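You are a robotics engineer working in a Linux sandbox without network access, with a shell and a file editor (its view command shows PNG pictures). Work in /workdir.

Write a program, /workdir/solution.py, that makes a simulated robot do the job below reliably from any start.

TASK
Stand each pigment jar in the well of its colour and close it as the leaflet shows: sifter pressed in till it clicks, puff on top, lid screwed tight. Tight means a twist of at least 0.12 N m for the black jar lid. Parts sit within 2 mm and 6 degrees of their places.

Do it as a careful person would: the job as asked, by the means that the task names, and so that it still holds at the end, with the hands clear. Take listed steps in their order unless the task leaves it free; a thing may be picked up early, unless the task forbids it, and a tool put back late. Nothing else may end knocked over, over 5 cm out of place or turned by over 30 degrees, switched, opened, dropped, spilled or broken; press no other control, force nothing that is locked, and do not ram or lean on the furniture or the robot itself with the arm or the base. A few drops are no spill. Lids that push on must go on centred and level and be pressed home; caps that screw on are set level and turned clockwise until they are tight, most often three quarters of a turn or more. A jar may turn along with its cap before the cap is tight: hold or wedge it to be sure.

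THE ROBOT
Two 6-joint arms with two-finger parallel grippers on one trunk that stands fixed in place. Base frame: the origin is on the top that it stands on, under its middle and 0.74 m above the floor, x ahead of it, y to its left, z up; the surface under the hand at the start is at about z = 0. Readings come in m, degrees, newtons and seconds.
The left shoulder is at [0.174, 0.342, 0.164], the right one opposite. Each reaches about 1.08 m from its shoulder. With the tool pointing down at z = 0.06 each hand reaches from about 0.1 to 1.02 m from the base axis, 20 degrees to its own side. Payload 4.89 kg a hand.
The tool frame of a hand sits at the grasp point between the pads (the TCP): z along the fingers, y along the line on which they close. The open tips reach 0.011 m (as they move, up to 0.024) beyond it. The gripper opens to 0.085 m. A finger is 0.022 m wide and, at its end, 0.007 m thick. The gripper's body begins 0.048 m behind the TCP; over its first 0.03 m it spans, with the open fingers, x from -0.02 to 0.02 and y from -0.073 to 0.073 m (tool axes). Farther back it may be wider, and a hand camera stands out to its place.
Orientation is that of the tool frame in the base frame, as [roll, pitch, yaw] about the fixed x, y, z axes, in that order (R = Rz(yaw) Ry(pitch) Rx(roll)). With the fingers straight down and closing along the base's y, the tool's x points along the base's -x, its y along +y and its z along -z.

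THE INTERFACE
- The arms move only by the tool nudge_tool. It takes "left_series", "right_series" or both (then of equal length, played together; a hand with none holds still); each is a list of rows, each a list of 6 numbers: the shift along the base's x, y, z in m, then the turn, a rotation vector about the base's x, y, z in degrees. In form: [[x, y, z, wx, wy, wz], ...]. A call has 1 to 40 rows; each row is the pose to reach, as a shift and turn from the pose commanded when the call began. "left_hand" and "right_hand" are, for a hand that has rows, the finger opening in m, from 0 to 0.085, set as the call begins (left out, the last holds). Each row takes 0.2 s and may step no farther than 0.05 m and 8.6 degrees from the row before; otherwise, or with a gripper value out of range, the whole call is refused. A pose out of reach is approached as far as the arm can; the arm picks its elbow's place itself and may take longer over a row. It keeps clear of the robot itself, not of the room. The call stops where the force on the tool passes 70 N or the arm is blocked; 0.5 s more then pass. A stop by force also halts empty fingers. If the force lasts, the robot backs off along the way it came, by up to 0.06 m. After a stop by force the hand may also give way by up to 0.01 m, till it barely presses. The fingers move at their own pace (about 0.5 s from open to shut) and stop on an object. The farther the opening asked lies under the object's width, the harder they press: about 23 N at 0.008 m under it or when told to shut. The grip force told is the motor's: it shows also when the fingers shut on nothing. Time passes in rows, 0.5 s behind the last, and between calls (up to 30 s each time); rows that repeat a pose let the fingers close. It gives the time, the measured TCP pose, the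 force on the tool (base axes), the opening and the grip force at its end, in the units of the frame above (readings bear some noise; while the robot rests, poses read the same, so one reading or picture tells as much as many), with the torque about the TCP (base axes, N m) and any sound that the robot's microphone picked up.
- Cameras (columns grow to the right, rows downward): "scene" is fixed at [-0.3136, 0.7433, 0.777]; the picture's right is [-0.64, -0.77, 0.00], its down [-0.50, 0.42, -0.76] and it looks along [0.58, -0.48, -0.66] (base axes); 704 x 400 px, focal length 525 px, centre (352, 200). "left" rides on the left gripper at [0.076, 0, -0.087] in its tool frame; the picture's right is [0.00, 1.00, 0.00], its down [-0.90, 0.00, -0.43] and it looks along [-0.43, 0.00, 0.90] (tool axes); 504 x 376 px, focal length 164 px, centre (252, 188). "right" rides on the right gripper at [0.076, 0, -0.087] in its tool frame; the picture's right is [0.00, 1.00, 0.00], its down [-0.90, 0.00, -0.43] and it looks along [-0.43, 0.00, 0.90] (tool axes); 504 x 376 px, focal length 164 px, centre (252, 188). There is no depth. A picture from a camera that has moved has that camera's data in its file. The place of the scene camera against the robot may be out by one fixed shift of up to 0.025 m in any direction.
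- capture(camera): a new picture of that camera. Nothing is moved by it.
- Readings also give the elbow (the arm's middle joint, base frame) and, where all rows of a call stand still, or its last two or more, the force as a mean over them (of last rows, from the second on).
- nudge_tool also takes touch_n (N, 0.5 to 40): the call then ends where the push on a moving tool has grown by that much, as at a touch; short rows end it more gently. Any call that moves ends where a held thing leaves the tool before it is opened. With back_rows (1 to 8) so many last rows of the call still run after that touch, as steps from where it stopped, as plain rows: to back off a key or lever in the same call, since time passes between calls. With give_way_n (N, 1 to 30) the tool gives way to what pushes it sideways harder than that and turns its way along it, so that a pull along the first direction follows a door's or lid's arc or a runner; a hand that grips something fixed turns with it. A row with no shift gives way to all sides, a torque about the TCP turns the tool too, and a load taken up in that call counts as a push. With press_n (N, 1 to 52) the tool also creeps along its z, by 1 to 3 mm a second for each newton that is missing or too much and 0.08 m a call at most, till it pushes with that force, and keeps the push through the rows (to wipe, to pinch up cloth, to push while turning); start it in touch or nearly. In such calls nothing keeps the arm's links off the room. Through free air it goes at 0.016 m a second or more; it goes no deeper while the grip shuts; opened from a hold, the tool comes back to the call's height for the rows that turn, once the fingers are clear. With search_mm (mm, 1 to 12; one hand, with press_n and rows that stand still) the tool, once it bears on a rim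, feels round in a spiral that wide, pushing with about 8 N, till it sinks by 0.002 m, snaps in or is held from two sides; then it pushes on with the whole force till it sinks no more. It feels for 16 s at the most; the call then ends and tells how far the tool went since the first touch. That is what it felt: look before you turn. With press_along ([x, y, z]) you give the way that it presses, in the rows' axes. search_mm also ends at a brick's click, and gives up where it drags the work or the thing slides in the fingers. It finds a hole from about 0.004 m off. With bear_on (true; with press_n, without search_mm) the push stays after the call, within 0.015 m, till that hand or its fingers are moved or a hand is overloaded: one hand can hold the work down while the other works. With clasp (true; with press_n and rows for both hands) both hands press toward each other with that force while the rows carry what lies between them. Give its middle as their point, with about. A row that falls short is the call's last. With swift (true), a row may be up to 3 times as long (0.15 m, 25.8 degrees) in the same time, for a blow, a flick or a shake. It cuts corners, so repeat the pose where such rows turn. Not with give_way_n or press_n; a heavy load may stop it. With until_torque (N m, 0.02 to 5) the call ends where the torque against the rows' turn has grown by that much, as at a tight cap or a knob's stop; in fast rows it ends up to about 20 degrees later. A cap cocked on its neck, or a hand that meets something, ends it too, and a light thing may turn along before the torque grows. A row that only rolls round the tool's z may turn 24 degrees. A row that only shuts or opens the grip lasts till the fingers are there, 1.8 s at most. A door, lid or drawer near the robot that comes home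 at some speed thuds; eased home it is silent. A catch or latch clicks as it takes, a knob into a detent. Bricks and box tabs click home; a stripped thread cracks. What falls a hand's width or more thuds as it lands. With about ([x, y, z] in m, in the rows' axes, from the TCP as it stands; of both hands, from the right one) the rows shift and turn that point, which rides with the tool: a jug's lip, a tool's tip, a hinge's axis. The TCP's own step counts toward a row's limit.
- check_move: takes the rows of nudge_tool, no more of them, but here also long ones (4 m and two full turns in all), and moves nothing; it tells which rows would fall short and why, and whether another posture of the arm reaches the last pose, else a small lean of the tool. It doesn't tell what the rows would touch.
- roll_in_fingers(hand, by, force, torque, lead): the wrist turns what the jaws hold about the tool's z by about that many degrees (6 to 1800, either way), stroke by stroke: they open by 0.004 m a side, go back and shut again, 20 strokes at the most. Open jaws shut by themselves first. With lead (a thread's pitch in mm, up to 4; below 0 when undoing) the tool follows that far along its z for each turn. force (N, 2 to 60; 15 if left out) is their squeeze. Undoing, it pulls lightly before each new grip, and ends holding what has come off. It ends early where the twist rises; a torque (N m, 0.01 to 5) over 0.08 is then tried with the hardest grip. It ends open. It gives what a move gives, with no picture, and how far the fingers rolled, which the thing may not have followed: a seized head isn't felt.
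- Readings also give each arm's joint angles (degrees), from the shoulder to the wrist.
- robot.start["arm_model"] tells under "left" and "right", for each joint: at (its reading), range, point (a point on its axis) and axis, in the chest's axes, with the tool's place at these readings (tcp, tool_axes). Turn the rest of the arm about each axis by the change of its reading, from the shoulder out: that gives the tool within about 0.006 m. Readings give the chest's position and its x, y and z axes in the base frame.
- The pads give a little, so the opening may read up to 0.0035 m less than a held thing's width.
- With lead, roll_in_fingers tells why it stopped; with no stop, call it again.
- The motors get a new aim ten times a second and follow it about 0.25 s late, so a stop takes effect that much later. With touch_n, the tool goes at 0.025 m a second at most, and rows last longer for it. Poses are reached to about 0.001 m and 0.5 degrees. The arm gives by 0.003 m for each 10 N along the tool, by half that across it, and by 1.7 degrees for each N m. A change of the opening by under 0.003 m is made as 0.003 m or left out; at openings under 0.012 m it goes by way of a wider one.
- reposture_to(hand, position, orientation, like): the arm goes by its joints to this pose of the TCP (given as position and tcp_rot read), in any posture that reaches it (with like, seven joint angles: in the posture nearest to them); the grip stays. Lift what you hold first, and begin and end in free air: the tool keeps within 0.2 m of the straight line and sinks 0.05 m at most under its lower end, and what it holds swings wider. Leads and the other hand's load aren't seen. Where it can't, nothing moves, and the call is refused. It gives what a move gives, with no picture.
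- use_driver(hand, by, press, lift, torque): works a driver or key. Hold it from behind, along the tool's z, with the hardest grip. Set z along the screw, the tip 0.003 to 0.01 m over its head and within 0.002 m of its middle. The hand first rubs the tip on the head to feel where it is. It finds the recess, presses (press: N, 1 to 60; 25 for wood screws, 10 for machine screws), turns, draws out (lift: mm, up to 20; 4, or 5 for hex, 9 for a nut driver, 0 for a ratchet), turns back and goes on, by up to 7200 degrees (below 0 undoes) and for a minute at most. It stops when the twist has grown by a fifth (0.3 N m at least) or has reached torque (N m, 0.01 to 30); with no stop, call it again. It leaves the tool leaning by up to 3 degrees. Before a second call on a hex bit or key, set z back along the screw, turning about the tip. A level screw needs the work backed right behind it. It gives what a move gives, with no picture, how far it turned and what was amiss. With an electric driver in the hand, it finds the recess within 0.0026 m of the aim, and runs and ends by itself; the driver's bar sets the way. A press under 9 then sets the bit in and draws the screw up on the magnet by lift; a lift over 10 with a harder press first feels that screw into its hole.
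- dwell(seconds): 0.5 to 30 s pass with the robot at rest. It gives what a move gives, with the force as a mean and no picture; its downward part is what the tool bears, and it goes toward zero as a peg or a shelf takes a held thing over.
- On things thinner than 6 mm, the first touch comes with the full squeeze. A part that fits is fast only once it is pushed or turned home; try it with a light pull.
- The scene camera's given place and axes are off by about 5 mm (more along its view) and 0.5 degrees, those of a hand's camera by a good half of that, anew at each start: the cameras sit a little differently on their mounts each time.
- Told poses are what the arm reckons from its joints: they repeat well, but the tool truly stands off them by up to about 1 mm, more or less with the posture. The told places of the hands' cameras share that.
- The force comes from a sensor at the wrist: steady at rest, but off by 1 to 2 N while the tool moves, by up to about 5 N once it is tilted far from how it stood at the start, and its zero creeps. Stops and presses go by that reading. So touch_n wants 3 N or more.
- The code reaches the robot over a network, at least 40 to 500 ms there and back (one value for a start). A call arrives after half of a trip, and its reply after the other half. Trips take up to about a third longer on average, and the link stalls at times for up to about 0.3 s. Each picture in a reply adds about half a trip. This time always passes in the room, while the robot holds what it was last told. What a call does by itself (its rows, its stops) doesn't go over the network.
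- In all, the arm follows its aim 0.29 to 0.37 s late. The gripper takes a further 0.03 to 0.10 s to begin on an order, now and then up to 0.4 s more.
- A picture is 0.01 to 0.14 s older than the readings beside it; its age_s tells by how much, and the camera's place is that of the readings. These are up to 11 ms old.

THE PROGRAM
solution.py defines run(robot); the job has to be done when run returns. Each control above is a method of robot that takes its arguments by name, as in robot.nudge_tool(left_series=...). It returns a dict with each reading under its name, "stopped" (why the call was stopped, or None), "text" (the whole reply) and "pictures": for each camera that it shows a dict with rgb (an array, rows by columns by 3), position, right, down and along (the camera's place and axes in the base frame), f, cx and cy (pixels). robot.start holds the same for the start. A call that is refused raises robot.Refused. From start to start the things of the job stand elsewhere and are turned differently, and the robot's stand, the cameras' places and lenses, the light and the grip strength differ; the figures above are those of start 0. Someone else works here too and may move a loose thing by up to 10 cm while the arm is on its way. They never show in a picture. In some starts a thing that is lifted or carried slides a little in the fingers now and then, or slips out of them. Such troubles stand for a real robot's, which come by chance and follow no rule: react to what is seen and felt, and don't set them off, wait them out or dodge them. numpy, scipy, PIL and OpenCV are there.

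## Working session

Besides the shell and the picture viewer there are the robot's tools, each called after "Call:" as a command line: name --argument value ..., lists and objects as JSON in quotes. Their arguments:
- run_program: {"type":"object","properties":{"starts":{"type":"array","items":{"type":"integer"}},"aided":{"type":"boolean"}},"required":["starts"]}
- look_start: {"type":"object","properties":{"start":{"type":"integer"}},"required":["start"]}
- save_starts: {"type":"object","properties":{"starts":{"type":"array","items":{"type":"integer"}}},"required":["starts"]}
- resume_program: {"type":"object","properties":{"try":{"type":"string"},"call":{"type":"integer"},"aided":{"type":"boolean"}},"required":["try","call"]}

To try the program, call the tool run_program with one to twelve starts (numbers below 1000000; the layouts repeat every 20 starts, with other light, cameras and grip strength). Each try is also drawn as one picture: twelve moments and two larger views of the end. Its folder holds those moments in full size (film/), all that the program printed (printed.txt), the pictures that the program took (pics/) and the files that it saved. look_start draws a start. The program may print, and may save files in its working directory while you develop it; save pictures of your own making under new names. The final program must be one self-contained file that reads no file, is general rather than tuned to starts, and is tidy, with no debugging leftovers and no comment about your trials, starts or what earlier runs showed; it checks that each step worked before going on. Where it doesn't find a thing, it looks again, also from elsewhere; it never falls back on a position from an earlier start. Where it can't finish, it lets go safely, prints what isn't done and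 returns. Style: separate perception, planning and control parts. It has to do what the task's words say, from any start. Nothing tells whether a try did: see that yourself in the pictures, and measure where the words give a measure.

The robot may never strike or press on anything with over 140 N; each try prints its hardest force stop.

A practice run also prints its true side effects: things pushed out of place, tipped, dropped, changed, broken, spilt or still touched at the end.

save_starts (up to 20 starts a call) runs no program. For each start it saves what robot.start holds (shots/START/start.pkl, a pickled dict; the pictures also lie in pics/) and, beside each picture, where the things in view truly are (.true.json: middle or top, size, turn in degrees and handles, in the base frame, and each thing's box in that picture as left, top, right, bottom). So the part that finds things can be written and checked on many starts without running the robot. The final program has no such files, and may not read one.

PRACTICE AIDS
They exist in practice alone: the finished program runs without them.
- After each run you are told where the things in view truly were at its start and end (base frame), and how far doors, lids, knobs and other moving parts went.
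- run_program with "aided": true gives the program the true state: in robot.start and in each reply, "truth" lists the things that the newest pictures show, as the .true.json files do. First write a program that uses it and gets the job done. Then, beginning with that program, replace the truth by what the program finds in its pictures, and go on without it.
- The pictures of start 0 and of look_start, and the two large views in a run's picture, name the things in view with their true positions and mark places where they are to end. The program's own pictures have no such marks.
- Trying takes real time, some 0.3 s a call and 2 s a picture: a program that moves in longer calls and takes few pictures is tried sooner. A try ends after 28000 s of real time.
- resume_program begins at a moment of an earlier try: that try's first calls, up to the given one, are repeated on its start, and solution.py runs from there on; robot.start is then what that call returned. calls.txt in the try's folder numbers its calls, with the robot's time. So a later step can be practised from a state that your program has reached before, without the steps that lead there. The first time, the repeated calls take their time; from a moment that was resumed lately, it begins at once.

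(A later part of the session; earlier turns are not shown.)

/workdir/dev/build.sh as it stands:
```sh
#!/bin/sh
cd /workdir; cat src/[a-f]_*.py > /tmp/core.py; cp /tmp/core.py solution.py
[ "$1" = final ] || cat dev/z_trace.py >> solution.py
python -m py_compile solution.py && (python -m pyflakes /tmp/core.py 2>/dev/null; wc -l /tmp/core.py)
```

```bash
cd /workdir; cat src/c_parts.py src/d_plan.py
```

```text
# ---- the parts -----------------------------------------------------------------------

NECK_RADIUS = 0.0134
RIM_RADIUS = 0.0123
RING_RADIUS = 0.012
PAD_RADIUS = 0.0096
HOLES_RADIUS = 0.0063
SPOKES = unit(np.arange(48) * 7.5)


def likeness(view, kind, area, z):
    """A top view, in cells of 1 mm, of how much each place looks like the middle of such a part."""
    def plan(image):
        return cv2.GaussianBlur(view.plan(image, area, z, 0.001), (0, 0), 0.6)

    def ring(image, radius):
        shifts = np.rint(SPOKES[::3, :2] * radius * 1000).astype(int)
        return np.stack([np.roll(image, -shift, (0, 1)) for shift in shifts])

    def nearly_all(contrasts):
        return np.partition(contrasts, 3, axis=0)[3]

    def middle(image):
        return cv2.blur(plan(image), (7, 7))

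    light, vivid = plan(view.light), middle(view.vivid)
    if kind is JAR:
        plain = plan(view.white - view.vivid)
        return nearly_all(ring(plain, RIM_RADIUS) - ring(plain, 0.003)) * (vivid > 0.25) / 4
    if kind is SIFTER:
        white = plan(view.white)
        return nearly_all(ring(white, 0.0115) - ring(white, 0.017)) * (vivid < 0.12)
    if kind is PUFF:
        tan = light + plan(view.warm)
        return nearly_all(ring(tan, 0.0075) - ring(tan, 0.014)) * (middle(view.warm) > 0.08) * (vivid < 0.55)
    copper = cv2.dilate(light + plan(view.warm), np.ones((3, 3)))
    dark = nearly_all(np.median(view.light[:CLEAR_ROWS]) - ring(light, 0.015)) > 0.3
    return nearly_all(ring(copper, RING_RADIUS) - ring(copper, 0.006)) * dark * (vivid < 0.3) / 3


def fit_circle(view, image, centre, radius, ridge=False, wall=0.0):
    """Fits a bright ring or disc. Gives its centre, its radius and the share of it that was seen.

    A disc that tops a wall of the same colour is fitted only where the camera cannot see that wall.
    """
    centre, grown = np.array(centre, float), 0.0
    spokes = SPOKES[SPOKES[:, :2] @ view.slant(centre) * wall < 0.0008]
    for reach in (0.003, 0.0018, 0.0012):
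        offsets, strength = find_edges(view, image, centre + spokes * (radius + grown), -spokes, reach, ridge)
        used = strength > 0.2 * np.percentile(strength, 75) + 1e-6
        if used.sum() < 12:
            return centre, radius, 0.0
        design = np.r_[np.c_[spokes[used, :2], np.ones(used.sum())], [[0, 0, 2]]]
        step, residuals = solve_robustly(design, np.r_[-offsets[used], -2 * grown], 0.0004)
        centre[:2] += step[:2]
        grown += step[2]
    return centre, radius + grown, np.sum(np.abs(residuals[:-1]) < 0.0005) / len(spokes)


def fit_holes(view, centre):
    """Fits a sifter's seven holes. Gives their middle and how dark the fainter ones are."""
    cell, half = 0.0002, 0.0165
    light = view.plan(view.light, np.array([centre[:2] - half, centre[:2] + half]), centre[2], cell)
    dark = cv2.GaussianBlur(light, (0, 0), 9) - cv2.GaussianBlur(light, (0, 0), 3.5)
    best = (-np.inf, centre)
    for angle in np.arange(0, 60, 3.0):
        shifts = np.rint(np.r_[[[0, 0]], unit(angle + np.arange(6) * 60)[:, :2]] * HOLES_RADIUS / cell).astype(int)
        holes = np.sort([np.roll(dark, -shift, (0, 1))[50:-50, 50:-50] for shift in shifts], axis=0)
        score = holes[:5].mean(0)
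        peak = np.array(np.unravel_index(score.argmax(), score.shape))
        if score.max() > best[0]:
            best = (score.max(), lifted(centre[:2] - half + (peak + 50) * cell, centre[2]))
    return best[1], best[0]


def fit_square(view, foot, chroma):
    """The turn of a jar's square body, from the outline of its colour."""
    colour = view.rgb @ (chroma @ OPPONENT).astype(np.float32)
    yaws = np.arange(-45.0, 45.0)
    normals = unit(yaws[:, None] + np.arange(4) * 90.0)[:, :, None]
    along = np.cross(UP, normals) * np.linspace(-0.016, 0.016, 17)[:, None]
    points = foot + UP * JAR_BODY + normals * JAR.width / 2 + along
    contrast = view.sample(colour, points - 0.0012 * normals) - view.sample(colour, points + 0.0012 * normals)
    return yaws[gaussian_filter1d(np.nan_to_num(contrast).sum((1, 2)), 2, mode="wrap").argmax()]


def has_colour_of(view, kind, mark):
    """Whether the middle of a part's top is as light and as coloured as that kind's."""
    middle = mark + np.r_[SPOKES[::3] * 0.003, SPOKES[1::3] * 0.006]
    light, warm, vivid = (np.median(view.sample(image, middle)) for image in (view.light, view.warm, view.vivid))
    dark = light < np.median(view.light[:CLEAR_ROWS]) - 0.75
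    return {JAR: vivid > 0.3, SIFTER: not dark and vivid < 0.28 and warm < 0.14,
            PUFF: not dark and vivid < 0.55 and warm > 0.08, LID: dark and vivid < 0.55}[kind]


def measure(view, kind, foot):
    """Measures a part that stands within about 3 mm of foot, at that height. Gives a Part or None."""
    mark = foot + UP * kind.mark
    if kind is SIFTER:
        mark, darkness = fit_holes(view, mark)
        good = darkness > np.interp(np.linalg.norm(view.eye - mark), [0.16, 0.22], [0.11, 0.022])   # far holes blur
    else:
        images, radius, wall = {JAR: ([np.exp(view.white)], RIM_RADIUS, 0.0), LID: ([view.light], RING_RADIUS, 0.0),
                                PUFF: ([np.exp(view.light), view.tan], PAD_RADIUS, PUFF.height)}[kind]
        fits = [fit_circle(view, image, mark, radius, kind is not PUFF, wall) for image in images]
        mark, found, seen = max(fits, key=lambda fit: fit[2] - abs(fit[1] - radius) / 0.005)
        good = seen > 0.6 and abs(found - radius) < 0.001
    if not (good and has_colour_of(view, kind, mark)):
        return None
    part = Part(kind, mark - UP * kind.mark)
    if kind is JAR:
        chroma = np.median(np.nan_to_num(view.sample(view.chroma, mark + SPOKES * 0.003)), 0)
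        part.colour = list(HUES)[hue_gaps(chroma).argmin()]
        part.yaw = fit_square(view, part.foot, chroma)
    return part


def find_parts(view, kind, area, z):
    """The parts of a kind in an area of the view, taken to stand at height z."""
    area = area + np.array([[-0.02], [0.02]])
    score = likeness(view, kind, area, z + kind.mark)
    peaks = np.argwhere((score >= cv2.dilate(score, np.ones((17, 17)))) & (score > 0.17))
    peaks = peaks[np.all((peaks >= 20) & (peaks < np.array(score.shape) - 20), axis=1)]
    feet = [foot for foot in lifted(area[0] + peaks * 0.001, z) if view.shows(foot + UP * kind.mark)]
    return [part for part in (measure(view, kind, foot) for foot in feet) if part]


def find_near(view, kind, foot, reach=0.008):
    """The part of that kind nearest to foot, taken to stand at its height, or None."""
    parts = find_parts(view, kind, around(foot, reach), foot[2]) or [measure(view, kind, foot)]
    return min(filter(None, parts), key=lambda part: apart(part.foot, foot), default=None)


def triangulate(kind, first, second):
    """The foot of a part from two (view, foot) pairs, both measured at one assumed height.

    Where the height comes out near that of a known surface, the part is taken to stand on it.
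    """
    (slant_a, a), (slant_b, b) = sorted(((view.slant(foot + UP * kind.mark), foot) for view, foot in (first, second)),
                                        key=lambda sight: np.hypot(*sight[0]))
    parallax = slant_b - slant_a
    height = a[2] + (a - b)[:2] @ parallax / (parallax @ parallax + 1e-4)
    surfaces = (PUFF_STAND, TRAY_FLOOR) if kind is PUFF else (TRAY_FLOOR,)
    height = next((level for level in (*surfaces, 0.0, BLOCK_TOP) if abs(level - height) < 0.002), height)
    return a + np.append(slant_a, 1.0) * (height - a[2])


def find_padded_neck(view, axis):
    """The axis of a jar that bears a sifter with a puff in its middle, seen from above, or None."""
    top = lifted(axis, SIFTER_HOME + SIFTER.height)
    neck, radius, neck_seen = fit_circle(view, np.exp(view.white - view.vivid), top, NECK_RADIUS)
    puffs = [fit_circle(view, image, lifted(neck, PUFF.seat + PUFF.mark), PAD_RADIUS)
             for image in (view.tan, np.exp(view.light))]
    centred = any(seen > 0.6 and apart(middle, neck) < 0.0013 for middle, _, seen in puffs)
    tan, white = (np.median(view.sample(view.warm, neck + SPOKES * ring)) for ring in (0.006, 0.012))
    found = neck_seen > 0.5 and abs(radius - NECK_RADIUS) < 0.001 and tan - white > 0.05
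    return neck[:2] if found and centred else None


# ======================================================================================
# Planning
# ======================================================================================

FINGER_HALF = 0.011
FINGER_THICK = 0.007
WRIST_BACK = 0.242
WRIST_ASIDE = 0.133
STRETCH = (0.25, 0.86)   # how near to its arm's base and how far from it a wrist may be
WRIST_TURN = 145.0
LEANS = (0, 5, 10, 15, 20, 25, 30, 35)
LEAFLET_FOOT = 0.45
LEAFLET_SLOPE = 0.5
LEAFLET_TOP = 0.29
LEAFLET_SPAN = (-0.16, 0.47)
HAND_OUTLINE = np.array([(x, side * y, z) for side in (1, -1) for x, y, z in (
    (0.011, 0.03, 0.023), (-0.011, 0.03, 0.023), (0.02, 0.066, -0.04), (-0.02, 0.066, -0.04),
    (-0.04, 0.03, -0.08), (-0.04, 0.03, -0.16), (0.098, 0.025, -0.075))])


@dataclass(frozen=True, eq=False)
class Pose:
    """A pose of the tool: fingers down, camera behind the heading yaw, wrist leaned toward that heading."""
    tcp: np.ndarray
    yaw: float = 0.0
    lean: float = 0.0

    @cached_property
    def axes(self):
        return Rotation.from_euler("ZY", [self.yaw, self.lean + 180], degrees=True).as_matrix()

    def carry(self, points):
        """Points of the tool's frame in the base frame."""
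        return self.tcp + np.asarray(points) @ self.axes.T

    def shifted(self, shift):
        return replace(self, tcp=self.tcp + shift)


def tip_reach(opening):
    """How far the fingers' ends lie beyond the TCP."""
    return np.interp(opening, [0, 0.027, 0.034, 0.045, 0.06, 0.085], [0.0237, 0.0234, 0.0229, 0.0217, 0.0187, 0.011])


def grasp_pose(kind, foot, yaw, lean):
    """The pose in which the fingers' edge crosses the part's axis at the height of its bite."""
    pose = Pose(foot + UP * kind.bite, yaw, lean)
    return replace(pose, tcp=pose.carry([FINGER_HALF * np.tan(np.radians(lean)), 0, -tip_reach(kind.width)]))


def sighting(pose, point):
    """The pose shifted level so that its camera stands over the point."""
    return pose.shifted(lifted(point[:2] - pose.carry(CAMERA_PLACE)[:2], 0.0))


def staleness(yaws, pose):
    """How many of these yaws are much like the pose's."""
    return sum(abs(wrap(pose.yaw - yaw)) < 40 for yaw in yaws)


@dataclass(frozen=True, eq=False)
class Arm:
    side: str
    base: np.ndarray

    def outward(self, pose):
        return pose.carry([0, 0, -WRIST_BACK])[:2] - self.base

    def easy_yaw(self, pose):
        """The yaw at which the wrist is in the middle of its range."""
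        x, y = self.outward(pose)
        return np.degrees(np.arctan2(y, x) + np.sign(self.base[1]) * np.arcsin(min(1, WRIST_ASIDE / np.hypot(x, y))))

    def unwound(self, pose):
        easy = self.easy_yaw(pose)
        return replace(pose, yaw=easy + wrap(pose.yaw - easy))

    def strain(self, pose):
        """0 for a pose in easy reach; about 1 where the arm may fall short."""
        stretch, turn = np.hypot(*self.outward(pose)), abs(wrap(pose.yaw - self.easy_yaw(pose)))
        return max(0, STRETCH[0] - stretch, stretch - STRETCH[1]) / 0.01 + max(0, turn - WRIST_TURN) / 5

    def roomy(self, pose, least=STRETCH[0]):
        """The pose moved away from the arm's base, if its wrist is too near."""
        outward = self.outward(pose)
        return pose.shifted(lifted(outward * max(0, least / np.hypot(*outward) - 1), 0.0))

    def route(self, start, goal):
        """Poses from start to goal, eased at both ends, that skirt the arm's base."""
        start, goal = self.unwound(start), self.unwound(goal)
        least = min(STRETCH[0], *(np.hypot(*self.outward(pose)) for pose in (start, goal)))
        turn = np.hypot(goal.yaw - start.yaw, goal.lean - start.lean)
        count = int(max(np.linalg.norm(goal.tcp - start.tcp) / 0.028, turn / 6.5)) + 2
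        shares = np.cumsum(np.r_[0.5, np.ones(count - 2), 0.5]) / (count - 1)
        return [self.roomy(Pose(start.tcp + share * (goal.tcp - start.tcp), start.yaw + share * (goal.yaw - start.yaw),
                                start.lean + share * (goal.lean - start.lean)), least) for share in shares]

    def way_to_rest(self):
        """Poses that lead from over the arm's tray to where it leaves the other arm room."""
        if self.side == "left":
            return [Pose(np.array([0.38, 0.48, 0.25])), Pose(np.array([0.35, 0.75, 0.3]), 45),
                    Pose(np.array([0.17, 0.9, 0.3]), 80)]
        return [Pose(np.array([0.40, -0.22, 0.25])), Pose(np.array([0.5, -0.33, 0.28]))]

    def lookouts(self, yaw=0.0):
        """Poses from which the arm's camera sees its own tray, the middle, and then the rest of the table."""
        own, other = (0.46, -0.02) if self.side == "left" else (-0.13, 0.33)
        places = [(0.40, own, 0.17, 0), (0.37, 0.16, 0.17, 5), (0.32, 0.10, 0.14, 12), (0.42, 0.22, 0.14, 0),
                  (0.33, own - 0.07, 0.14, 12), (0.42, own - 0.07, 0.14, 0), (0.42, own + 0.09, 0.14, 0),
                  (0.33, own + 0.09, 0.14, 12), (0.39, other, 0.17, 5)]
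        return [self.roomy(Pose(np.array([x, y, z]), yaw, lean)) for x, y, z, lean in places]


@dataclass
class Scene:
    """What is known of the table: the block, the loose parts, and each well's axis and progress."""
    block: Block = None
    loose: list = field(default_factory=list)
    axes: list = field(default_factory=list)
    progress: list = field(default_factory=lambda: [0] * len(WELLS))

    def set_block(self, block):
        self.block = block
        self.axes = [block.well(index) for index in range(len(WELLS))]

    def forget(self, point):
        self.loose = [part for part in self.loose if apart(part.foot, point) > 0.012]

    def add(self, part):
        self.forget(part.foot)
        self.loose.append(part)

    def update(self, view, area):
        """Replaces what was known of the loose parts in that area by what the view shows."""
        def in_view(part):
            return np.all((area[0] < part.foot[:2]) & (part.foot[:2] < area[1])) and view.shows(part.foot)

        self.loose = [part for part in self.loose if not in_view(part)]
        for kind in reversed(KINDS):
            for part in find_parts(view, kind, area, PUFF_STAND if kind is PUFF else TRAY_FLOOR):
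                if self.block.outside(part.foot) > 0.005:
                    self.add(part)

    def add_strays(self, view, kind):
        """Notes parts of a kind that lie on the block, beside the wells."""
        for part in find_parts(view, kind, around(self.block.centre, 0.115), BLOCK_TOP):
            seated = part.foot[:2] + view.slant(part.foot + UP * kind.mark) * (kind.seat - BLOCK_TOP)
            if self.block.outside(part.foot) < 0 and all(apart(seated, axis) > 0.018 for axis in self.axes):
                self.add(part)

    def leaflet_depth(self, pose):
        """How far the hand reaches into the room where the leaflet may lean."""
        foot = LEAFLET_FOOT
        if self.block:
            foot = max(foot, self.block.place(BLOCK_HALF * [[1, 1], [1, -1], [-1, 1], [-1, -1]])[:, 0].max() + 0.005)
        x, y, z = pose.carry(HAND_OUTLINE).T
        near = (LEAFLET_SPAN[0] < y) & (y < LEAFLET_SPAN[1]) & (z < LEAFLET_TOP)
        return max(0.0, np.max((x - foot - LEAFLET_SLOPE * z) * near))

    def crowding(self, pose, part):
        """How far the open fingers come inside a margin round the block and the part's neighbours."""
        opening = part.kind.width + FINGER_ROOM
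        fingers = pose.carry([(x, side * (opening / 2 + out * (FINGER_THICK + 0.3 * up)), tip_reach(opening) - up)
                              for x in (-FINGER_HALF, 0, FINGER_HALF) for side in (1, -1) for out in (0, 1)
                              for up in (0, 0.01, 0.02, 0.03)])
        gaps = [np.maximum(self.block.outside(fingers), fingers[:, 2] - BLOCK_TOP + 0.002)]
        jars = [Part(JAR, lifted(axis, JAR.seat)) for axis, progress in zip(self.axes, self.progress) if progress]
        for other in self.loose + jars:
            if 0.012 < apart(other.foot, part.foot) < 0.08:
                radius = other.kind.width * (0.65 if other.kind is JAR else 0.5)
                gaps.append(np.maximum(np.hypot(*(fingers - other.foot)[:, :2].T) - radius,
                                       fingers[:, 2] - other.foot[2] - other.kind.height))
        return max(0.0, 0.004 - np.min(gaps))

    def hazard(self, arm, pose):
        return arm.strain(pose) + self.leaflet_depth(pose) / 0.005

    def cost(self, arm, pose, point):
        """How awkward it is to work on a point in this pose, and to look at it first."""
        turn = abs(wrap(pose.yaw - arm.easy_yaw(pose)))
        far = max(0.0, np.hypot(*arm.outward(pose)) - 0.6)
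        look = sighting(pose.shifted(UP * 0.04), point)
        return self.hazard(arm, pose) + 0.1 * min(5.0, self.hazard(arm, look)) + (turn / 200) ** 2 + 5 * far

    def sights(self, arm, hover, point, unlike=None):
        """Poses level with hover for a look at a point, best first: safe, steep and clear of the fingers.

        With unlike, a pose of another look, the two lines of sight are to differ enough to tell a height.
        """
        def slant(pose):
            line = pose.carry(CAMERA_PLACE) - point
            return line[:2] / line[2]

        def flaws(pose):
            _, down, along = (point - pose.carry(CAMERA_PLACE)) @ pose.axes @ CAMERA_AXES
            alike = max(0.0, 0.45 - np.hypot(*(slant(pose) - slant(unlike)))) if unlike else 0.0
            return np.hypot(*slant(pose)) + 10 * max(0.0, down / along + 0.12) + 4 * alike + 3 * self.hazard(arm, pose)

        over = sighting(hover, point)
        return sorted((over.shifted(ahead * unit(hover.yaw) + aside * unit(hover.yaw + 90))
                       for ahead in np.arange(-3, 3) * 0.025 for aside in np.arange(-2, 3) * 0.035), key=flaws)

    def transfers(self, arm, part, seat, shunned, shunned_places):
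        """Ways to carry a part upright to its seat, as (cost, pick, place). The shunned yaws have failed."""
        def ranked(thing, lean, penalty):
            yaws = thing.yaw + np.arange(0, 360, 90) if part.kind is JAR else np.arange(0, 360, 15)
            poses = [grasp_pose(part.kind, thing.foot, yaw, lean) for yaw in yaws]
            costs = [self.cost(arm, pose, thing.foot) + penalty(pose) for pose in poses]
            return [(costs[i], poses[i]) for i in np.argsort(costs)[:2]]

        def hindrance(pose):
            oblique = abs(wrap(pose.yaw, 90)) / 20   # close to a tray's rim, fingers fit only along it
            return (self.crowding(pose, part) / 0.001 + oblique * bool(shunned)
                    + 3 * sum(abs(wrap(pose.yaw - yaw, 180)) < 25 for yaw in shunned))

        return [(pick_cost + place_cost + lean / 20, pick, place) for lean in LEANS
                for (pick_cost, pick), (place_cost, place) in product(
                    ranked(part, lean, hindrance), ranked(seat, lean, partial(staleness, shunned_places)))]

    def stances(self, arm, point, shunned, leans=(0,)):
        """Poses with the TCP at the point, as (cost, pose). The shunned yaws have failed."""
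        poses = [Pose(point, yaw, lean) for yaw in range(0, 360, 15) for lean in leans]
        return [(self.cost(arm, pose, point) + pose.lean / 20 + staleness(shunned, pose), pose) for pose in poses]

    def sweep(self, arm, pose):
        """The first and last yaw of the longest clockwise stroke that is safe in this place."""
        yaws = arm.easy_yaw(pose) + np.arange(WRIST_TURN - 5, -WRIST_TURN, -10)
        depths = np.array([self.leaflet_depth(replace(pose, yaw=yaw)) for yaw in yaws])
        runs, _ = label(depths <= np.sort(depths)[len(depths) // 2] + 0.001)
        longest = yaws[runs == np.bincount(runs[runs > 0]).argmax()]
        return longest[0], longest[-1]

    def calibration_poses(self, arm):
        """Poses that see the block from several sides, heights and places."""
        over = lifted(self.block.centre, 0.0)
        easy = arm.easy_yaw(Pose(over))
        poses = []
        for turn, aside, height, lean in ((75, 0, 0.13, 0), (75, 0, 0.08, 0), (0, 0.06, 0.08, 0), (0, 0, 0.11, 20),
                                          (0, -0.06, 0.08, 0), (-75, 0, 0.08, 0), (-75, 0, 0.13, 0)):
            yaw = easy + turn
            pose = sighting(Pose(over + UP * height, yaw, lean), over - 0.04 * unit(yaw) + aside * unit(yaw + 90))
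            pose = arm.roomy(pose)
            poses.append(arm.roomy(pose.shifted([-self.leaflet_depth(pose), 0, 0])))
        return poses
```

```bash
cd /workdir; dev/build.sh final; tail -12 solution.py; grep -n -i -E "truth|open\(|pickle|trace|debug" solution.py; md5sum solution.py
```

```text
1314 /tmp/core.py
            torque = hand.read("torque")[2] - zero
        return angle, torque


def run(robot):
    job = Job(robot)
    try:
        job.run()
    except Setback as setback:
        print(f"Stopped: {setback}.")
    finally:
        job.finish()
9c4e97e931819c33f11fbe9afbafd4e9  solution.py
```

Call:
run_program --starts '[200,201,202,203,204,205,206,207,208,209]' --aided false

```text
start 200: the program ran to its end; ended at 1522 s after 736 calls; force stops 0; side effects: none; picture: runs/021_start200/film.png
truly, at the start (base frame, m): jar block middle [0.346, 0.17, 0.01], turned -15.0 degrees; red pigment jar middle [0.258, 0.506, 0.018], turned -90.0 degrees; sponge puff middle [0.351, -0.027, 0.012], turned -91.0 degrees; yellow pigment jar middle [0.196, 0.543, 0.018], turned -90.0 degrees; sponge puff middle [0.351, -0.102, 0.012], turned -91.0 degrees; teal pigment jar middle [0.259, 0.431, 0.018], turned -90.0 degrees; sponge puff middle [0.35, -0.177, 0.012], turned -91.0 degrees; purple pigment jar middle [0.197, 0.393, 0.018], turned -90.0 degrees; sponge puff middle [0.413, -0.065, 0.012], turned -91.0 degrees; pink pigment jar middle [0.197, 0.468, 0.018], turned -90.0 degrees; sponge puff middle [0.412, -0.14, 0.012], turned -91.0 degrees; white sifter middle [0.326, 0.544, 0.009], turned -90.0 degrees; black jar lid middle [0.221, -0.026, 0.015], turned -91.0 degrees; white sifter middle [0.327, 0.469, 0.009], turned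 -90.0 degrees; black jar lid middle [0.221, -0.101, 0.015], turned -91.0 degrees; white sifter middle [0.327, 0.394, 0.009], turned -90.0 degrees
truly, at the end (base frame, m): jar block middle [0.346, 0.17, 0.01], turned -15.0 degrees; red pigment jar middle [0.294, 0.216, 0.024], turned -107.0 degrees; yellow pigment jar middle [0.354, 0.2, 0.024], turned -107.0 degrees; teal pigment jar middle [0.414, 0.184, 0.024], turned -107.0 degrees; purple pigment jar middle [0.308, 0.148, 0.024], turned -107.0 degrees; pink pigment jar middle [0.368, 0.132, 0.024], turned -107.0 degrees; black jar lid middle [0.414, 0.184, 0.039], turned -28.0 degrees; black jar lid middle [0.354, 0.2, 0.039], turned -48.0 degrees; black jar lid middle [0.368, 0.132, 0.039], turned -62.0 degrees; black jar lid middle [0.294, 0.216, 0.039], turned -63.0 degrees; black jar lid middle [0.308, 0.148, 0.039], turned -63.0 degrees; folded peach t-shirt middle [0.305, 1.048, 0.031], turned -89.0 degrees; folded peach t-shirt middle [0.308, 1.052, 0.01], turned -91.0 degrees; right pigment jar tray middle [0.313, -0.102, 0.007], turned -91.0 degrees
All five jars stand in their wells, closed tight.

start 201: the program ran to its end; ended at 1265 s after 763 calls; force stops 0; side effects: none; picture: runs/021_start201/film.png
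truly, at the start (base frame, m): jar block middle [0.243, 0.193, 0.01], turned -176.0 degrees; red pigment jar middle [0.308, 0.511, 0.018], turned -86.0 degrees; sponge puff middle [0.389, -0.031, 0.012], turned -87.0 degrees; yellow pigment jar middle [0.243, 0.544, 0.018], turned -86.0 degrees; sponge puff middle [0.393, -0.106, 0.012], turned -87.0 degrees; teal pigment jar middle [0.312, 0.436, 0.018], turned -86.0 degrees; sponge puff middle [0.397, -0.181, 0.012], turned -87.0 degrees; purple pigment jar middle [0.253, 0.394, 0.018], turned -86.0 degrees; sponge puff middle [0.453, -0.066, 0.012], turned -87.0 degrees; pink pigment jar middle [0.248, 0.469, 0.018], turned -86.0 degrees; sponge puff middle [0.457, -0.14, 0.012], turned -87.0 degrees; white sifter middle [0.373, 0.552, 0.009], turned -86.0 degrees; black jar lid middle [0.259, -0.038, 0.015], turned -87.0 degrees; white sifter middle [0.378, 0.477, 0.009], turned -86.0 degrees; black jar lid middle [0.263, -0.113, 0.015], turned -87.0 degrees; white sifter middle [0.382, 0.402, 0.009], turned -86.0 degrees
truly, at the end (base frame, m): jar block middle [0.243, 0.193, 0.01], turned -176.0 degrees; red pigment jar middle [0.307, 0.166, 0.024], turned -178.0 degrees; yellow pigment jar middle [0.245, 0.162, 0.024], turned -88.0 degrees; teal pigment jar middle [0.183, 0.158, 0.024], turned -88.0 degrees; purple pigment jar middle [0.272, 0.226, 0.024], turned -88.0 degrees; pink pigment jar middle [0.21, 0.222, 0.024], turned -88.0 degrees; black jar lid middle [0.307, 0.166, 0.039], turned -74.0 degrees; black jar lid middle [0.183, 0.158, 0.039], turned -74.0 degrees; black jar lid middle [0.21, 0.222, 0.039], turned -44.0 degrees; black jar lid middle [0.245, 0.162, 0.039], turned -74.0 degrees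; black jar lid middle [0.272, 0.226, 0.039], turned -44.0 degrees; right pigment jar tray middle [0.355, -0.108, 0.007], turned -87.0 degrees
All five jars stand in their wells, closed tight.

start 202: the program ran to its end; ended at 1425 s after 791 calls; force stops 0; side effects: none; picture: runs/021_start202/film.png
truly, at the start (base frame, m): jar block middle [0.333, 0.134, 0.01], turned -153.0 degrees; red pigment jar middle [0.334, 0.449, 0.018], turned -89.0 degrees; sponge puff middle [0.383, -0.093, 0.012], turned -92.0 degrees; yellow pigment jar middle [0.271, 0.485, 0.018], turned -89.0 degrees; sponge puff middle [0.381, -0.168, 0.012], turned -92.0 degrees; teal pigment jar middle [0.336, 0.374, 0.018], turned -89.0 degrees; sponge puff middle [0.379, -0.243, 0.012], turned -92.0 degrees; purple pigment jar middle [0.275, 0.335, 0.018], turned -89.0 degrees; sponge puff middle [0.444, -0.132, 0.012], turned -92.0 degrees; pink pigment jar middle [0.273, 0.41, 0.018], turned -89.0 degrees; sponge puff middle [0.442, -0.207, 0.012], turned -92.0 degrees; white sifter middle [0.401, 0.488, 0.009], turned -89.0 degrees; black jar lid middle [0.254, -0.089, 0.015], turned -92.0 degrees; white sifter middle [0.403, 0.413, 0.009], turned -89.0 degrees; black jar lid middle [0.251, -0.164, 0.015], turned -92.0 degrees; white sifter middle [0.404, 0.338, 0.009], turned -89.0 degrees
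truly, at the end (base frame, m): jar block middle [0.333, 0.134, 0.01], turned -153.0 degrees; red pigment jar middle [0.403, 0.135, 0.024], turned -155.0 degrees; yellow pigment jar middle [0.348, 0.107, 0.024], turned -155.0 degrees; teal pigment jar middle [0.293, 0.078, 0.024], turned -155.0 degrees; sponge puff middle [0.292, 0.148, 0.043], turned -44.0 degrees; purple pigment jar middle [0.347, 0.176, 0.024], turned -155.0 degrees; pink pigment jar middle [0.292, 0.148, 0.024], turned -155.0 degrees; sponge puff middle [0.347, 0.176, 0.043], turned 14.0 degrees; black jar lid middle [0.403, 0.135, 0.039], turned -94.0 degrees; black jar lid middle [0.347, 0.176, 0.039], turned -64.0 degrees; black jar lid middle [0.292, 0.148, 0.039], turned -47.0 degrees; black jar lid middle [0.348, 0.107, 0.039], turned -79.0 degrees; black jar lid middle [0.293, 0.078, 0.039], turned -64.0 degrees; folded peach t-shirt middle [0.355, 0.998, 0.031], turned -89.0 degrees; right pigment jar tray middle [0.343, -0.167, 0.007], turned -92.0 degrees; folded peach t-shirt middle [0.358, 1.002, 0.01], turned -91.0 degrees
All five jars stand in their wells, closed tight.

start 203: the program ran to its end; ended at 1503 s after 750 calls; force stops 0; side effects: none; picture: runs/021_start203/film.png
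truly, at the start (base frame, m): jar block middle [0.261, 0.148, 0.01], turned -9.0 degrees; red pigment jar middle [0.32, 0.507, 0.018], turned -98.0 degrees; sponge puff middle [0.398, -0.023, 0.012], turned -88.0 degrees; yellow pigment jar middle [0.263, 0.553, 0.018], turned -98.0 degrees; sponge puff middle [0.401, -0.098, 0.012], turned -88.0 degrees; teal pigment jar middle [0.31, 0.433, 0.018], turned -98.0 degrees; sponge puff middle [0.404, -0.173, 0.012], turned -88.0 degrees; purple pigment jar middle [0.244, 0.404, 0.018], turned -98.0 degrees; sponge puff middle [0.462, -0.058, 0.012], turned -88.0 degrees; pink pigment jar middle [0.254, 0.478, 0.018], turned -98.0 degrees; sponge puff middle [0.465, -0.132, 0.012], turned -88.0 degrees; white sifter middle [0.392, 0.535, 0.009], turned -98.0 degrees; black jar lid middle [0.268, -0.028, 0.015], turned -88.0 degrees; white sifter middle [0.382, 0.461, 0.009], turned -98.0 degrees; black jar lid middle [0.271, -0.103, 0.015], turned -88.0 degrees; white sifter middle [0.372, 0.387, 0.009], turned -98.0 degrees
truly, at the end (base frame, m): jar block middle [0.261, 0.147, 0.01], turned -9.0 degrees; red pigment jar middle [0.205, 0.188, 0.024], turned 169.0 degrees; yellow pigment jar middle [0.267, 0.178, 0.024], turned 169.0 degrees; teal pigment jar middle [0.328, 0.168, 0.024], turned -101.0 degrees; purple pigment jar middle [0.226, 0.122, 0.024], turned -101.0 degrees; pink pigment jar middle [0.287, 0.112, 0.024], turned -101.0 degrees; black jar lid middle [0.205, 0.188, 0.039], turned -75.0 degrees; black jar lid middle [0.328, 0.168, 0.039], turned -45.0 degrees; black jar lid middle [0.287, 0.112, 0.039], turned -59.0 degrees; black jar lid middle [0.267, 0.178, 0.039], turned -74.0 degrees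; black jar lid middle [0.226, 0.122, 0.039], turned -89.0 degrees; right pigment jar tray middle [0.363, -0.099, 0.007], turned -88.0 degrees
All five jars stand in their wells, closed tight.

start 204: the program ran to its end; ended at 1376 s after 748 calls; force stops 0; side effects: none; picture: runs/021_start204/film.png
truly, at the start (base frame, m): jar block middle [0.395, 0.172, 0.01], turned 147.0 degrees; red pigment jar middle [0.314, 0.497, 0.018], turned -93.0 degrees; sponge puff middle [0.395, -0.025, 0.012], turned -90.0 degrees; yellow pigment jar middle [0.254, 0.537, 0.018], turned -93.0 degrees; sponge puff middle [0.395, -0.1, 0.012], turned -90.0 degrees; teal pigment jar middle [0.311, 0.422, 0.018], turned -93.0 degrees; sponge puff middle [0.395, -0.175, 0.012], turned -90.0 degrees; purple pigment jar middle [0.247, 0.388, 0.018], turned -93.0 degrees; sponge puff middle [0.457, -0.062, 0.012], turned -90.0 degrees; pink pigment jar middle [0.251, 0.462, 0.018], turned -93.0 degrees; sponge puff middle [0.457, -0.137, 0.012], turned -90.0 degrees; white sifter middle [0.384, 0.531, 0.009], turned -93.0 degrees; white sifter middle [0.38, 0.456, 0.009], turned -93.0 degrees; white sifter middle [0.377, 0.381, 0.009], turned -93.0 degrees; white sifter middle [0.444, 0.491, 0.009], turned -93.0 degrees; black jar lid middle [0.327, -0.063, 0.015], turned -90.0 degrees
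truly, at the end (base frame, m): jar block middle [0.395, 0.172, 0.01], turned 147.0 degrees; red pigment jar middle [0.431, 0.112, 0.024], turned 145.0 degrees; yellow pigment jar middle [0.379, 0.146, 0.024], turned 145.0 degrees; teal pigment jar middle [0.326, 0.18, 0.024], turned -125.0 degrees; purple pigment jar middle [0.438, 0.181, 0.024], turned -125.0 degrees; pink pigment jar middle [0.386, 0.215, 0.024], turned -125.0 degrees; black jar lid middle [0.379, 0.146, 0.039], turned -62.0 degrees; black jar lid middle [0.326, 0.18, 0.039], turned -47.0 degrees; black jar lid middle [0.386, 0.215, 0.039], turned -47.0 degrees; black jar lid middle [0.431, 0.112, 0.039], turned -77.0 degrees; black jar lid middle [0.438, 0.181, 0.039], turned -62.0 degrees; right pigment jar tray middle [0.357, -0.1, 0.007], turned -90.0 degrees
All five jars stand in their wells, closed tight.

start 205: the program ran to its end; ended at 1354 s after 747 calls; force stops 0; side effects: none; picture: runs/021_start205/film.png
truly, at the start (base frame, m): jar block middle [0.263, 0.167, 0.01], turned -1.0 degrees; red pigment jar middle [0.314, 0.523, 0.018], turned -91.0 degrees; sponge puff middle [0.387, -0.039, 0.012], turned -92.0 degrees; yellow pigment jar middle [0.253, 0.561, 0.018], turned -91.0 degrees; sponge puff middle [0.384, -0.114, 0.012], turned -92.0 degrees; teal pigment jar middle [0.313, 0.448, 0.018], turned -91.0 degrees; sponge puff middle [0.381, -0.189, 0.012], turned -92.0 degrees; purple pigment jar middle [0.251, 0.411, 0.018], turned -91.0 degrees; sponge puff middle [0.447, -0.079, 0.012], turned -92.0 degrees; pink pigment jar middle [0.252, 0.486, 0.018], turned -91.0 degrees; sponge puff middle [0.444, -0.154, 0.012], turned -92.0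 degrees; white sifter middle [0.383, 0.56, 0.009], turned -91.0 degrees; black jar lid middle [0.257, -0.034, 0.015], turned -92.0 degrees; white sifter middle [0.382, 0.485, 0.009], turned -91.0 degrees; black jar lid middle [0.254, -0.109, 0.015], turned -92.0 degrees; white sifter middle [0.381, 0.41, 0.009], turned -91.0 degrees
truly, at the end (base frame, m): jar block middle [0.263, 0.167, 0.01], turned -1.0 degrees; red pigment jar middle [0.202, 0.199, 0.024], turned 177.0 degrees; yellow pigment jar middle [0.264, 0.198, 0.024], turned 177.0 degrees; teal pigment jar middle [0.326, 0.197, 0.024], turned -93.0 degrees; purple pigment jar middle [0.232, 0.136, 0.024], turned -93.0 degrees; pink pigment jar middle [0.294, 0.135, 0.024], turned -93.0 degrees; black jar lid middle [0.202, 0.199, 0.039], turned -79.0 degrees; black jar lid middle [0.326, 0.197, 0.039], turned -50.0 degrees; black jar lid middle [0.294, 0.135, 0.039], turned -65.0 degrees; black jar lid middle [0.264, 0.198, 0.039], turned -64.0 degrees; black jar lid middle [0.232, 0.136, 0.039], turned -65.0 degrees; folded peach t-shirt middle [0.355, 1.048, 0.031], turned -89.0 degrees; folded peach t-shirt middle [0.358, 1.052, 0.01], turned -91.0 degrees; right pigment jar tray middle [0.346, -0.112, 0.007], turned -92.0 degrees
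All five jars stand in their wells, closed tight.

start 206: the program ran to its end; ended at 1339 s after 755 calls; force stops 0; side effects: none; picture: runs/021_start206/film.png
truly, at the start (base frame, m): jar block middle [0.316, 0.152, 0.01], turned 89.0 degrees; red pigment jar middle [0.307, 0.457, 0.018], turned -86.0 degrees; sponge puff middle [0.398, -0.081, 0.012], turned -89.0 degrees; yellow pigment jar middle [0.242, 0.49, 0.018], turned -86.0 degrees; sponge puff middle [0.399, -0.156, 0.012], turned -89.0 degrees; teal pigment jar middle [0.312, 0.382, 0.018], turned -86.0 degrees; sponge puff middle [0.4, -0.231, 0.012], turned -89.0 degrees; purple pigment jar middle [0.253, 0.34, 0.018], turned -86.0 degrees; sponge puff middle [0.46, -0.118, 0.012], turned -89.0 degrees; pink pigment jar middle [0.248, 0.415, 0.018], turned -86.0 degrees; sponge puff middle [0.461, -0.193, 0.012], turned -89.0 degrees; white sifter middle [0.372, 0.499, 0.009], turned -86.0 degrees; black jar lid middle [0.268, -0.083, 0.015], turned -89.0 degrees; white sifter middle [0.377, 0.424, 0.009], turned -86.0 degrees; black jar lid middle [0.269, -0.158, 0.015], turned -89.0 degrees; white sifter middle [0.383, 0.35, 0.009], turned -86.0 degrees
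truly, at the end (base frame, m): jar block middle [0.316, 0.152, 0.01], turned 89.0 degrees; red pigment jar middle [0.284, 0.091, 0.024], turned -93.0 degrees; yellow pigment jar middle [0.285, 0.152, 0.024], turned -93.0 degrees; teal pigment jar middle [0.287, 0.214, 0.024], turned -93.0 degrees; purple pigment jar middle [0.347, 0.12, 0.024], turned -93.0 degrees; pink pigment jar middle [0.348, 0.182, 0.024], turned -93.0 degrees; black jar lid middle [0.284, 0.091, 0.039], turned -61.0 degrees; black jar lid middle [0.287, 0.214, 0.039], turned -46.0 degrees; black jar lid middle [0.348, 0.182, 0.039], turned -46.0 degrees; black jar lid middle [0.285, 0.152, 0.039], turned -76.0 degrees; black jar lid middle [0.347, 0.12, 0.039], turned -61.0 degrees; right pigment jar tray middle [0.361, -0.157, 0.007], turned -89.0 degrees
All five jars stand in their wells, closed tight.

start 207: the program ran to its end; ended at 1359 s after 747 calls; force stops 0; side effects: none; picture: runs/021_start207/film.png
truly, at the start (base frame, m): jar block middle [0.265, 0.177, 0.01], turned 106.0 degrees; red pigment jar middle [0.32, 0.497, 0.018], turned -89.0 degrees; sponge puff middle [0.374, -0.036, 0.012], turned -87.0 degrees; yellow pigment jar middle [0.257, 0.533, 0.018], turned -89.0 degrees; sponge puff middle [0.377, -0.111, 0.012], turned -87.0 degrees; teal pigment jar middle [0.321, 0.423, 0.018], turned -89.0 degrees; sponge puff middle [0.381, -0.186, 0.012], turned -87.0 degrees; purple pigment jar middle [0.26, 0.384, 0.018], turned -89.0 degrees; sponge puff middle [0.437, -0.07, 0.012], turned -87.0 degrees; pink pigment jar middle [0.259, 0.458, 0.018], turned -89.0 degrees; sponge puff middle [0.441, -0.145, 0.012], turned -87.0 degrees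; white sifter middle [0.387, 0.537, 0.009], turned -89.0 degrees; black jar lid middle [0.244, -0.042, 0.015], turned -87.0 degrees; white sifter middle [0.389, 0.462, 0.009], turned -89.0 degrees; black jar lid middle [0.248, -0.117, 0.015], turned -87.0 degrees; white sifter middle [0.39, 0.387, 0.009], turned -89.0 degrees
truly, at the end (base frame, m): jar block middle [0.265, 0.177, 0.01], turned 106.0 degrees; red pigment jar middle [0.252, 0.108, 0.024], turned -166.0 degrees; yellow pigment jar middle [0.235, 0.168, 0.024], turned 104.0 degrees; teal pigment jar middle [0.218, 0.228, 0.024], turned -76.0 degrees; purple pigment jar middle [0.303, 0.155, 0.024], turned -76.0 degrees; pink pigment jar middle [0.286, 0.215, 0.024], turned -76.0 degrees; black jar lid middle [0.252, 0.108, 0.039], turned -59.0 degrees; black jar lid middle [0.218, 0.228, 0.039], turned -44.0 degrees; black jar lid middle [0.286, 0.215, 0.039], turned -42.0 degrees; black jar lid middle [0.235, 0.168, 0.039], turned -74.0 degrees; black jar lid middle [0.303, 0.155, 0.039], turned -59.0 degrees; right pigment jar tray middle [0.339, -0.113, 0.007], turned -87.0 degrees
All five jars stand in their wells, closed tight.

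start 208: the program ran to its end; ended at 1552 s after 779 calls; force stops 0; side effects: none; picture: runs/021_start208/film.png
truly, at the start (base frame, m): jar block middle [0.392, 0.159, 0.01], turned 168.0 degrees; red pigment jar middle [0.319, 0.493, 0.018], turned -91.0 degrees; sponge puff middle [0.375, -0.032, 0.012], turned -88.0 degrees; yellow pigment jar middle [0.258, 0.531, 0.018], turned -91.0 degrees; sponge puff middle [0.378, -0.107, 0.012], turned -88.0 degrees; teal pigment jar middle [0.319, 0.418, 0.018], turned -91.0 degrees; sponge puff middle [0.38, -0.182, 0.012], turned -88.0 degrees; purple pigment jar middle [0.256, 0.381, 0.018], turned -91.0 degrees; sponge puff middle [0.439, -0.068, 0.012], turned -88.0 degrees; pink pigment jar middle [0.257, 0.456, 0.018], turned -91.0 degrees; sponge puff middle [0.441, -0.143, 0.012], turned -88.0 degrees; white sifter middle [0.388, 0.529, 0.009], turned -91.0 degrees; black jar lid middle [0.246, -0.037, 0.015], turned -88.0 degrees; white sifter middle [0.387, 0.454, 0.009], turned -91.0 degrees; black jar lid middle [0.248, -0.112, 0.015], turned -88.0 degrees; white sifter middle [0.386, 0.379, 0.009], turned -91.0 degrees
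truly, at the end (base frame, m): jar block middle [0.392, 0.159, 0.01], turned 168.0 degrees; red pigment jar middle [0.446, 0.116, 0.024], turned 166.0 degrees; yellow pigment jar middle [0.386, 0.129, 0.024], turned 166.0 degrees; teal pigment jar middle [0.325, 0.142, 0.024], turned -104.0 degrees; sponge puff middle [0.369, 0.197, 0.043], turned -62.0 degrees; purple pigment jar middle [0.429, 0.183, 0.024], turned -104.0 degrees; pink pigment jar middle [0.368, 0.196, 0.024], turned -104.0 degrees; black jar lid middle [0.368, 0.196, 0.039], turned -90.0 degrees; black jar lid middle [0.386, 0.129, 0.039], turned -60.0 degrees; black jar lid middle [0.429, 0.183, 0.039], turned -41.0 degrees; white sifter middle [0.368, 0.196, 0.038], turned -138.0 degrees; black jar lid middle [0.446, 0.116, 0.039], turned -76.0 degrees; black jar lid middle [0.325, 0.142, 0.039], turned -57.0 degrees; right pigment jar tray middle [0.34, -0.109, 0.007], turned -88.0 degrees
All five jars stand in their wells, closed tight.

start 209: the program ran to its end; ended at 1452 s after 749 calls; force stops 0; side effects: none; picture: runs/021_start209/film.png
truly, at the start (base frame, m): jar block middle [0.307, 0.196, 0.01], turned -23.0 degrees; red pigment jar middle [0.314, 0.5, 0.018], turned -93.0 degrees; sponge puff middle [0.394, -0.047, 0.012], turned -95.0 degrees; yellow pigment jar middle [0.255, 0.541, 0.018], turned -93.0 degrees; sponge puff middle [0.388, -0.122, 0.012], turned -95.0 degrees; teal pigment jar middle [0.31, 0.425, 0.018], turned -93.0 degrees; sponge puff middle [0.382, -0.197, 0.012], turned -95.0 degrees; purple pigment jar middle [0.246, 0.391, 0.018], turned -93.0 degrees; sponge puff middle [0.453, -0.089, 0.012], turned -95.0 degrees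; pink pigment jar middle [0.25, 0.466, 0.018], turned -93.0 degrees; sponge puff middle [0.447, -0.164, 0.012], turned -95.0 degrees; white sifter middle [0.384, 0.533, 0.009], turned -93.0 degrees; black jar lid middle [0.265, -0.037, 0.015], turned -95.0 degrees; white sifter middle [0.38, 0.458, 0.009], turned -93.0 degrees; black jar lid middle [0.259, -0.111, 0.015], turned -95.0 degrees; white sifter middle [0.375, 0.383, 0.009], turned -93.0 degrees
truly, at the end (base frame, m): jar block middle [0.307, 0.196, 0.01], turned -23.0 degrees; red pigment jar middle [0.262, 0.249, 0.024], turned 155.0 degrees; yellow pigment jar middle [0.319, 0.225, 0.024], turned 155.0 degrees; teal pigment jar middle [0.376, 0.2, 0.024], turned -115.0 degrees; purple pigment jar middle [0.266, 0.18, 0.024], turned -115.0 degrees; pink pigment jar middle [0.323, 0.155, 0.024], turned -115.0 degrees; black jar lid middle [0.262, 0.249, 0.039], turned -62.0 degrees; black jar lid middle [0.376, 0.2, 0.039], turned -52.0 degrees; black jar lid middle [0.323, 0.155, 0.039], turned -66.0 degrees; black jar lid middle [0.319, 0.225, 0.039], turned -67.0 degrees; black jar lid middle [0.266, 0.18, 0.039], turned -67.0 degrees; right pigment jar tray middle [0.35, -0.119, 0.007], turned -95.0 degrees
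All five jars stand in their wells, closed tight.
```

```bash
cd /workdir; md5sum solution.py; cp -r src keep/src_021; cp solution.py keep/solution_021.py; ls runs/021_start200 runs/021_start200/film; ls runs/021_start200/pics | wc -l; sed -n '1,6p;150,175p' runs/021_start200/calls.txt | cut -c1-260; tail -30 runs/021_start200/calls.txt | cut -c1-260
```

```text
9c4e97e931819c33f11fbe9afbafd4e9  solution.py
runs/021_start200:
calls.txt
film
film.png
pics
printed.txt
solution.py

runs/021_start200/film:
00_0s.png
01_49s.png
02_118s.png
03_173s.png
04_245s.png
05_346s.png
06_535s.png
07_736s.png
08_907s.png
09_1068s.png
10_1317s.png
11_1522s.png
232
1 2.7 s nudge_tool
2 6.6 s nudge_tool
3 8.6 s nudge_tool
4 16.0 s nudge_tool
5 18.9 s nudge_tool
6 19.3 s check_move
150 309.9 s capture
151 312.0 s nudge_tool
152 315.4 s nudge_tool
153 317.9 s nudge_tool
154 320.2 s nudge_tool
155 320.6 s check_move
156 325.3 s nudge_tool
157 325.8 s capture
158 328.7 s nudge_tool
159 333.2 s nudge_tool
160 335.1 s nudge_tool
161 337.2 s nudge_tool
162 337.6 s check_move
163 339.6 s nudge_tool
164 340.2 s capture
165 341.4 s check_move
166 341.9 s check_move
167 345.9 s nudge_tool
168 346.3 s capture
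169 349.6 s nudge_tool
170 350.0 s capture
171 352.1 s nudge_tool
172 355.6 s nudge_tool
173 357.7 s nudge_tool
174 359.9 s nudge_tool
175 360.3 s check_move
707 1468.3 s nudge_tool
708 1472.0 s nudge_tool
709 1473.7 s nudge_tool
710 1475.2 s nudge_tool
711 1476.6 s nudge_tool
712 1478.1 s nudge_tool
713 1479.6 s nudge_tool
714 1481.0 s nudge_tool
715 1482.5 s nudge_tool
716 1483.9 s nudge_tool
717 1485.5 s nudge_tool
718 1487.0 s nudge_tool
719 1488.5 s nudge_tool
720 1489.9 s nudge_tool
721 1491.3 s nudge_tool
722 1492.8 s nudge_tool
723 1494.3 s nudge_tool
724 1495.7 s nudge_tool
725 1497.2 s nudge_tool
726 1498.7 s nudge_tool
727 1500.4 s nudge_tool
728 1502.4 s nudge_tool
729 1502.9 s check_move
730 1505.1 s nudge_tool
731 1505.5 s capture
732 1507.7 s nudge_tool
733 1509.3 s nudge_tool
734 1511.0 s nudge_tool
735 1520.1 s nudge_tool
736 1522.0 s nudge_tool
```

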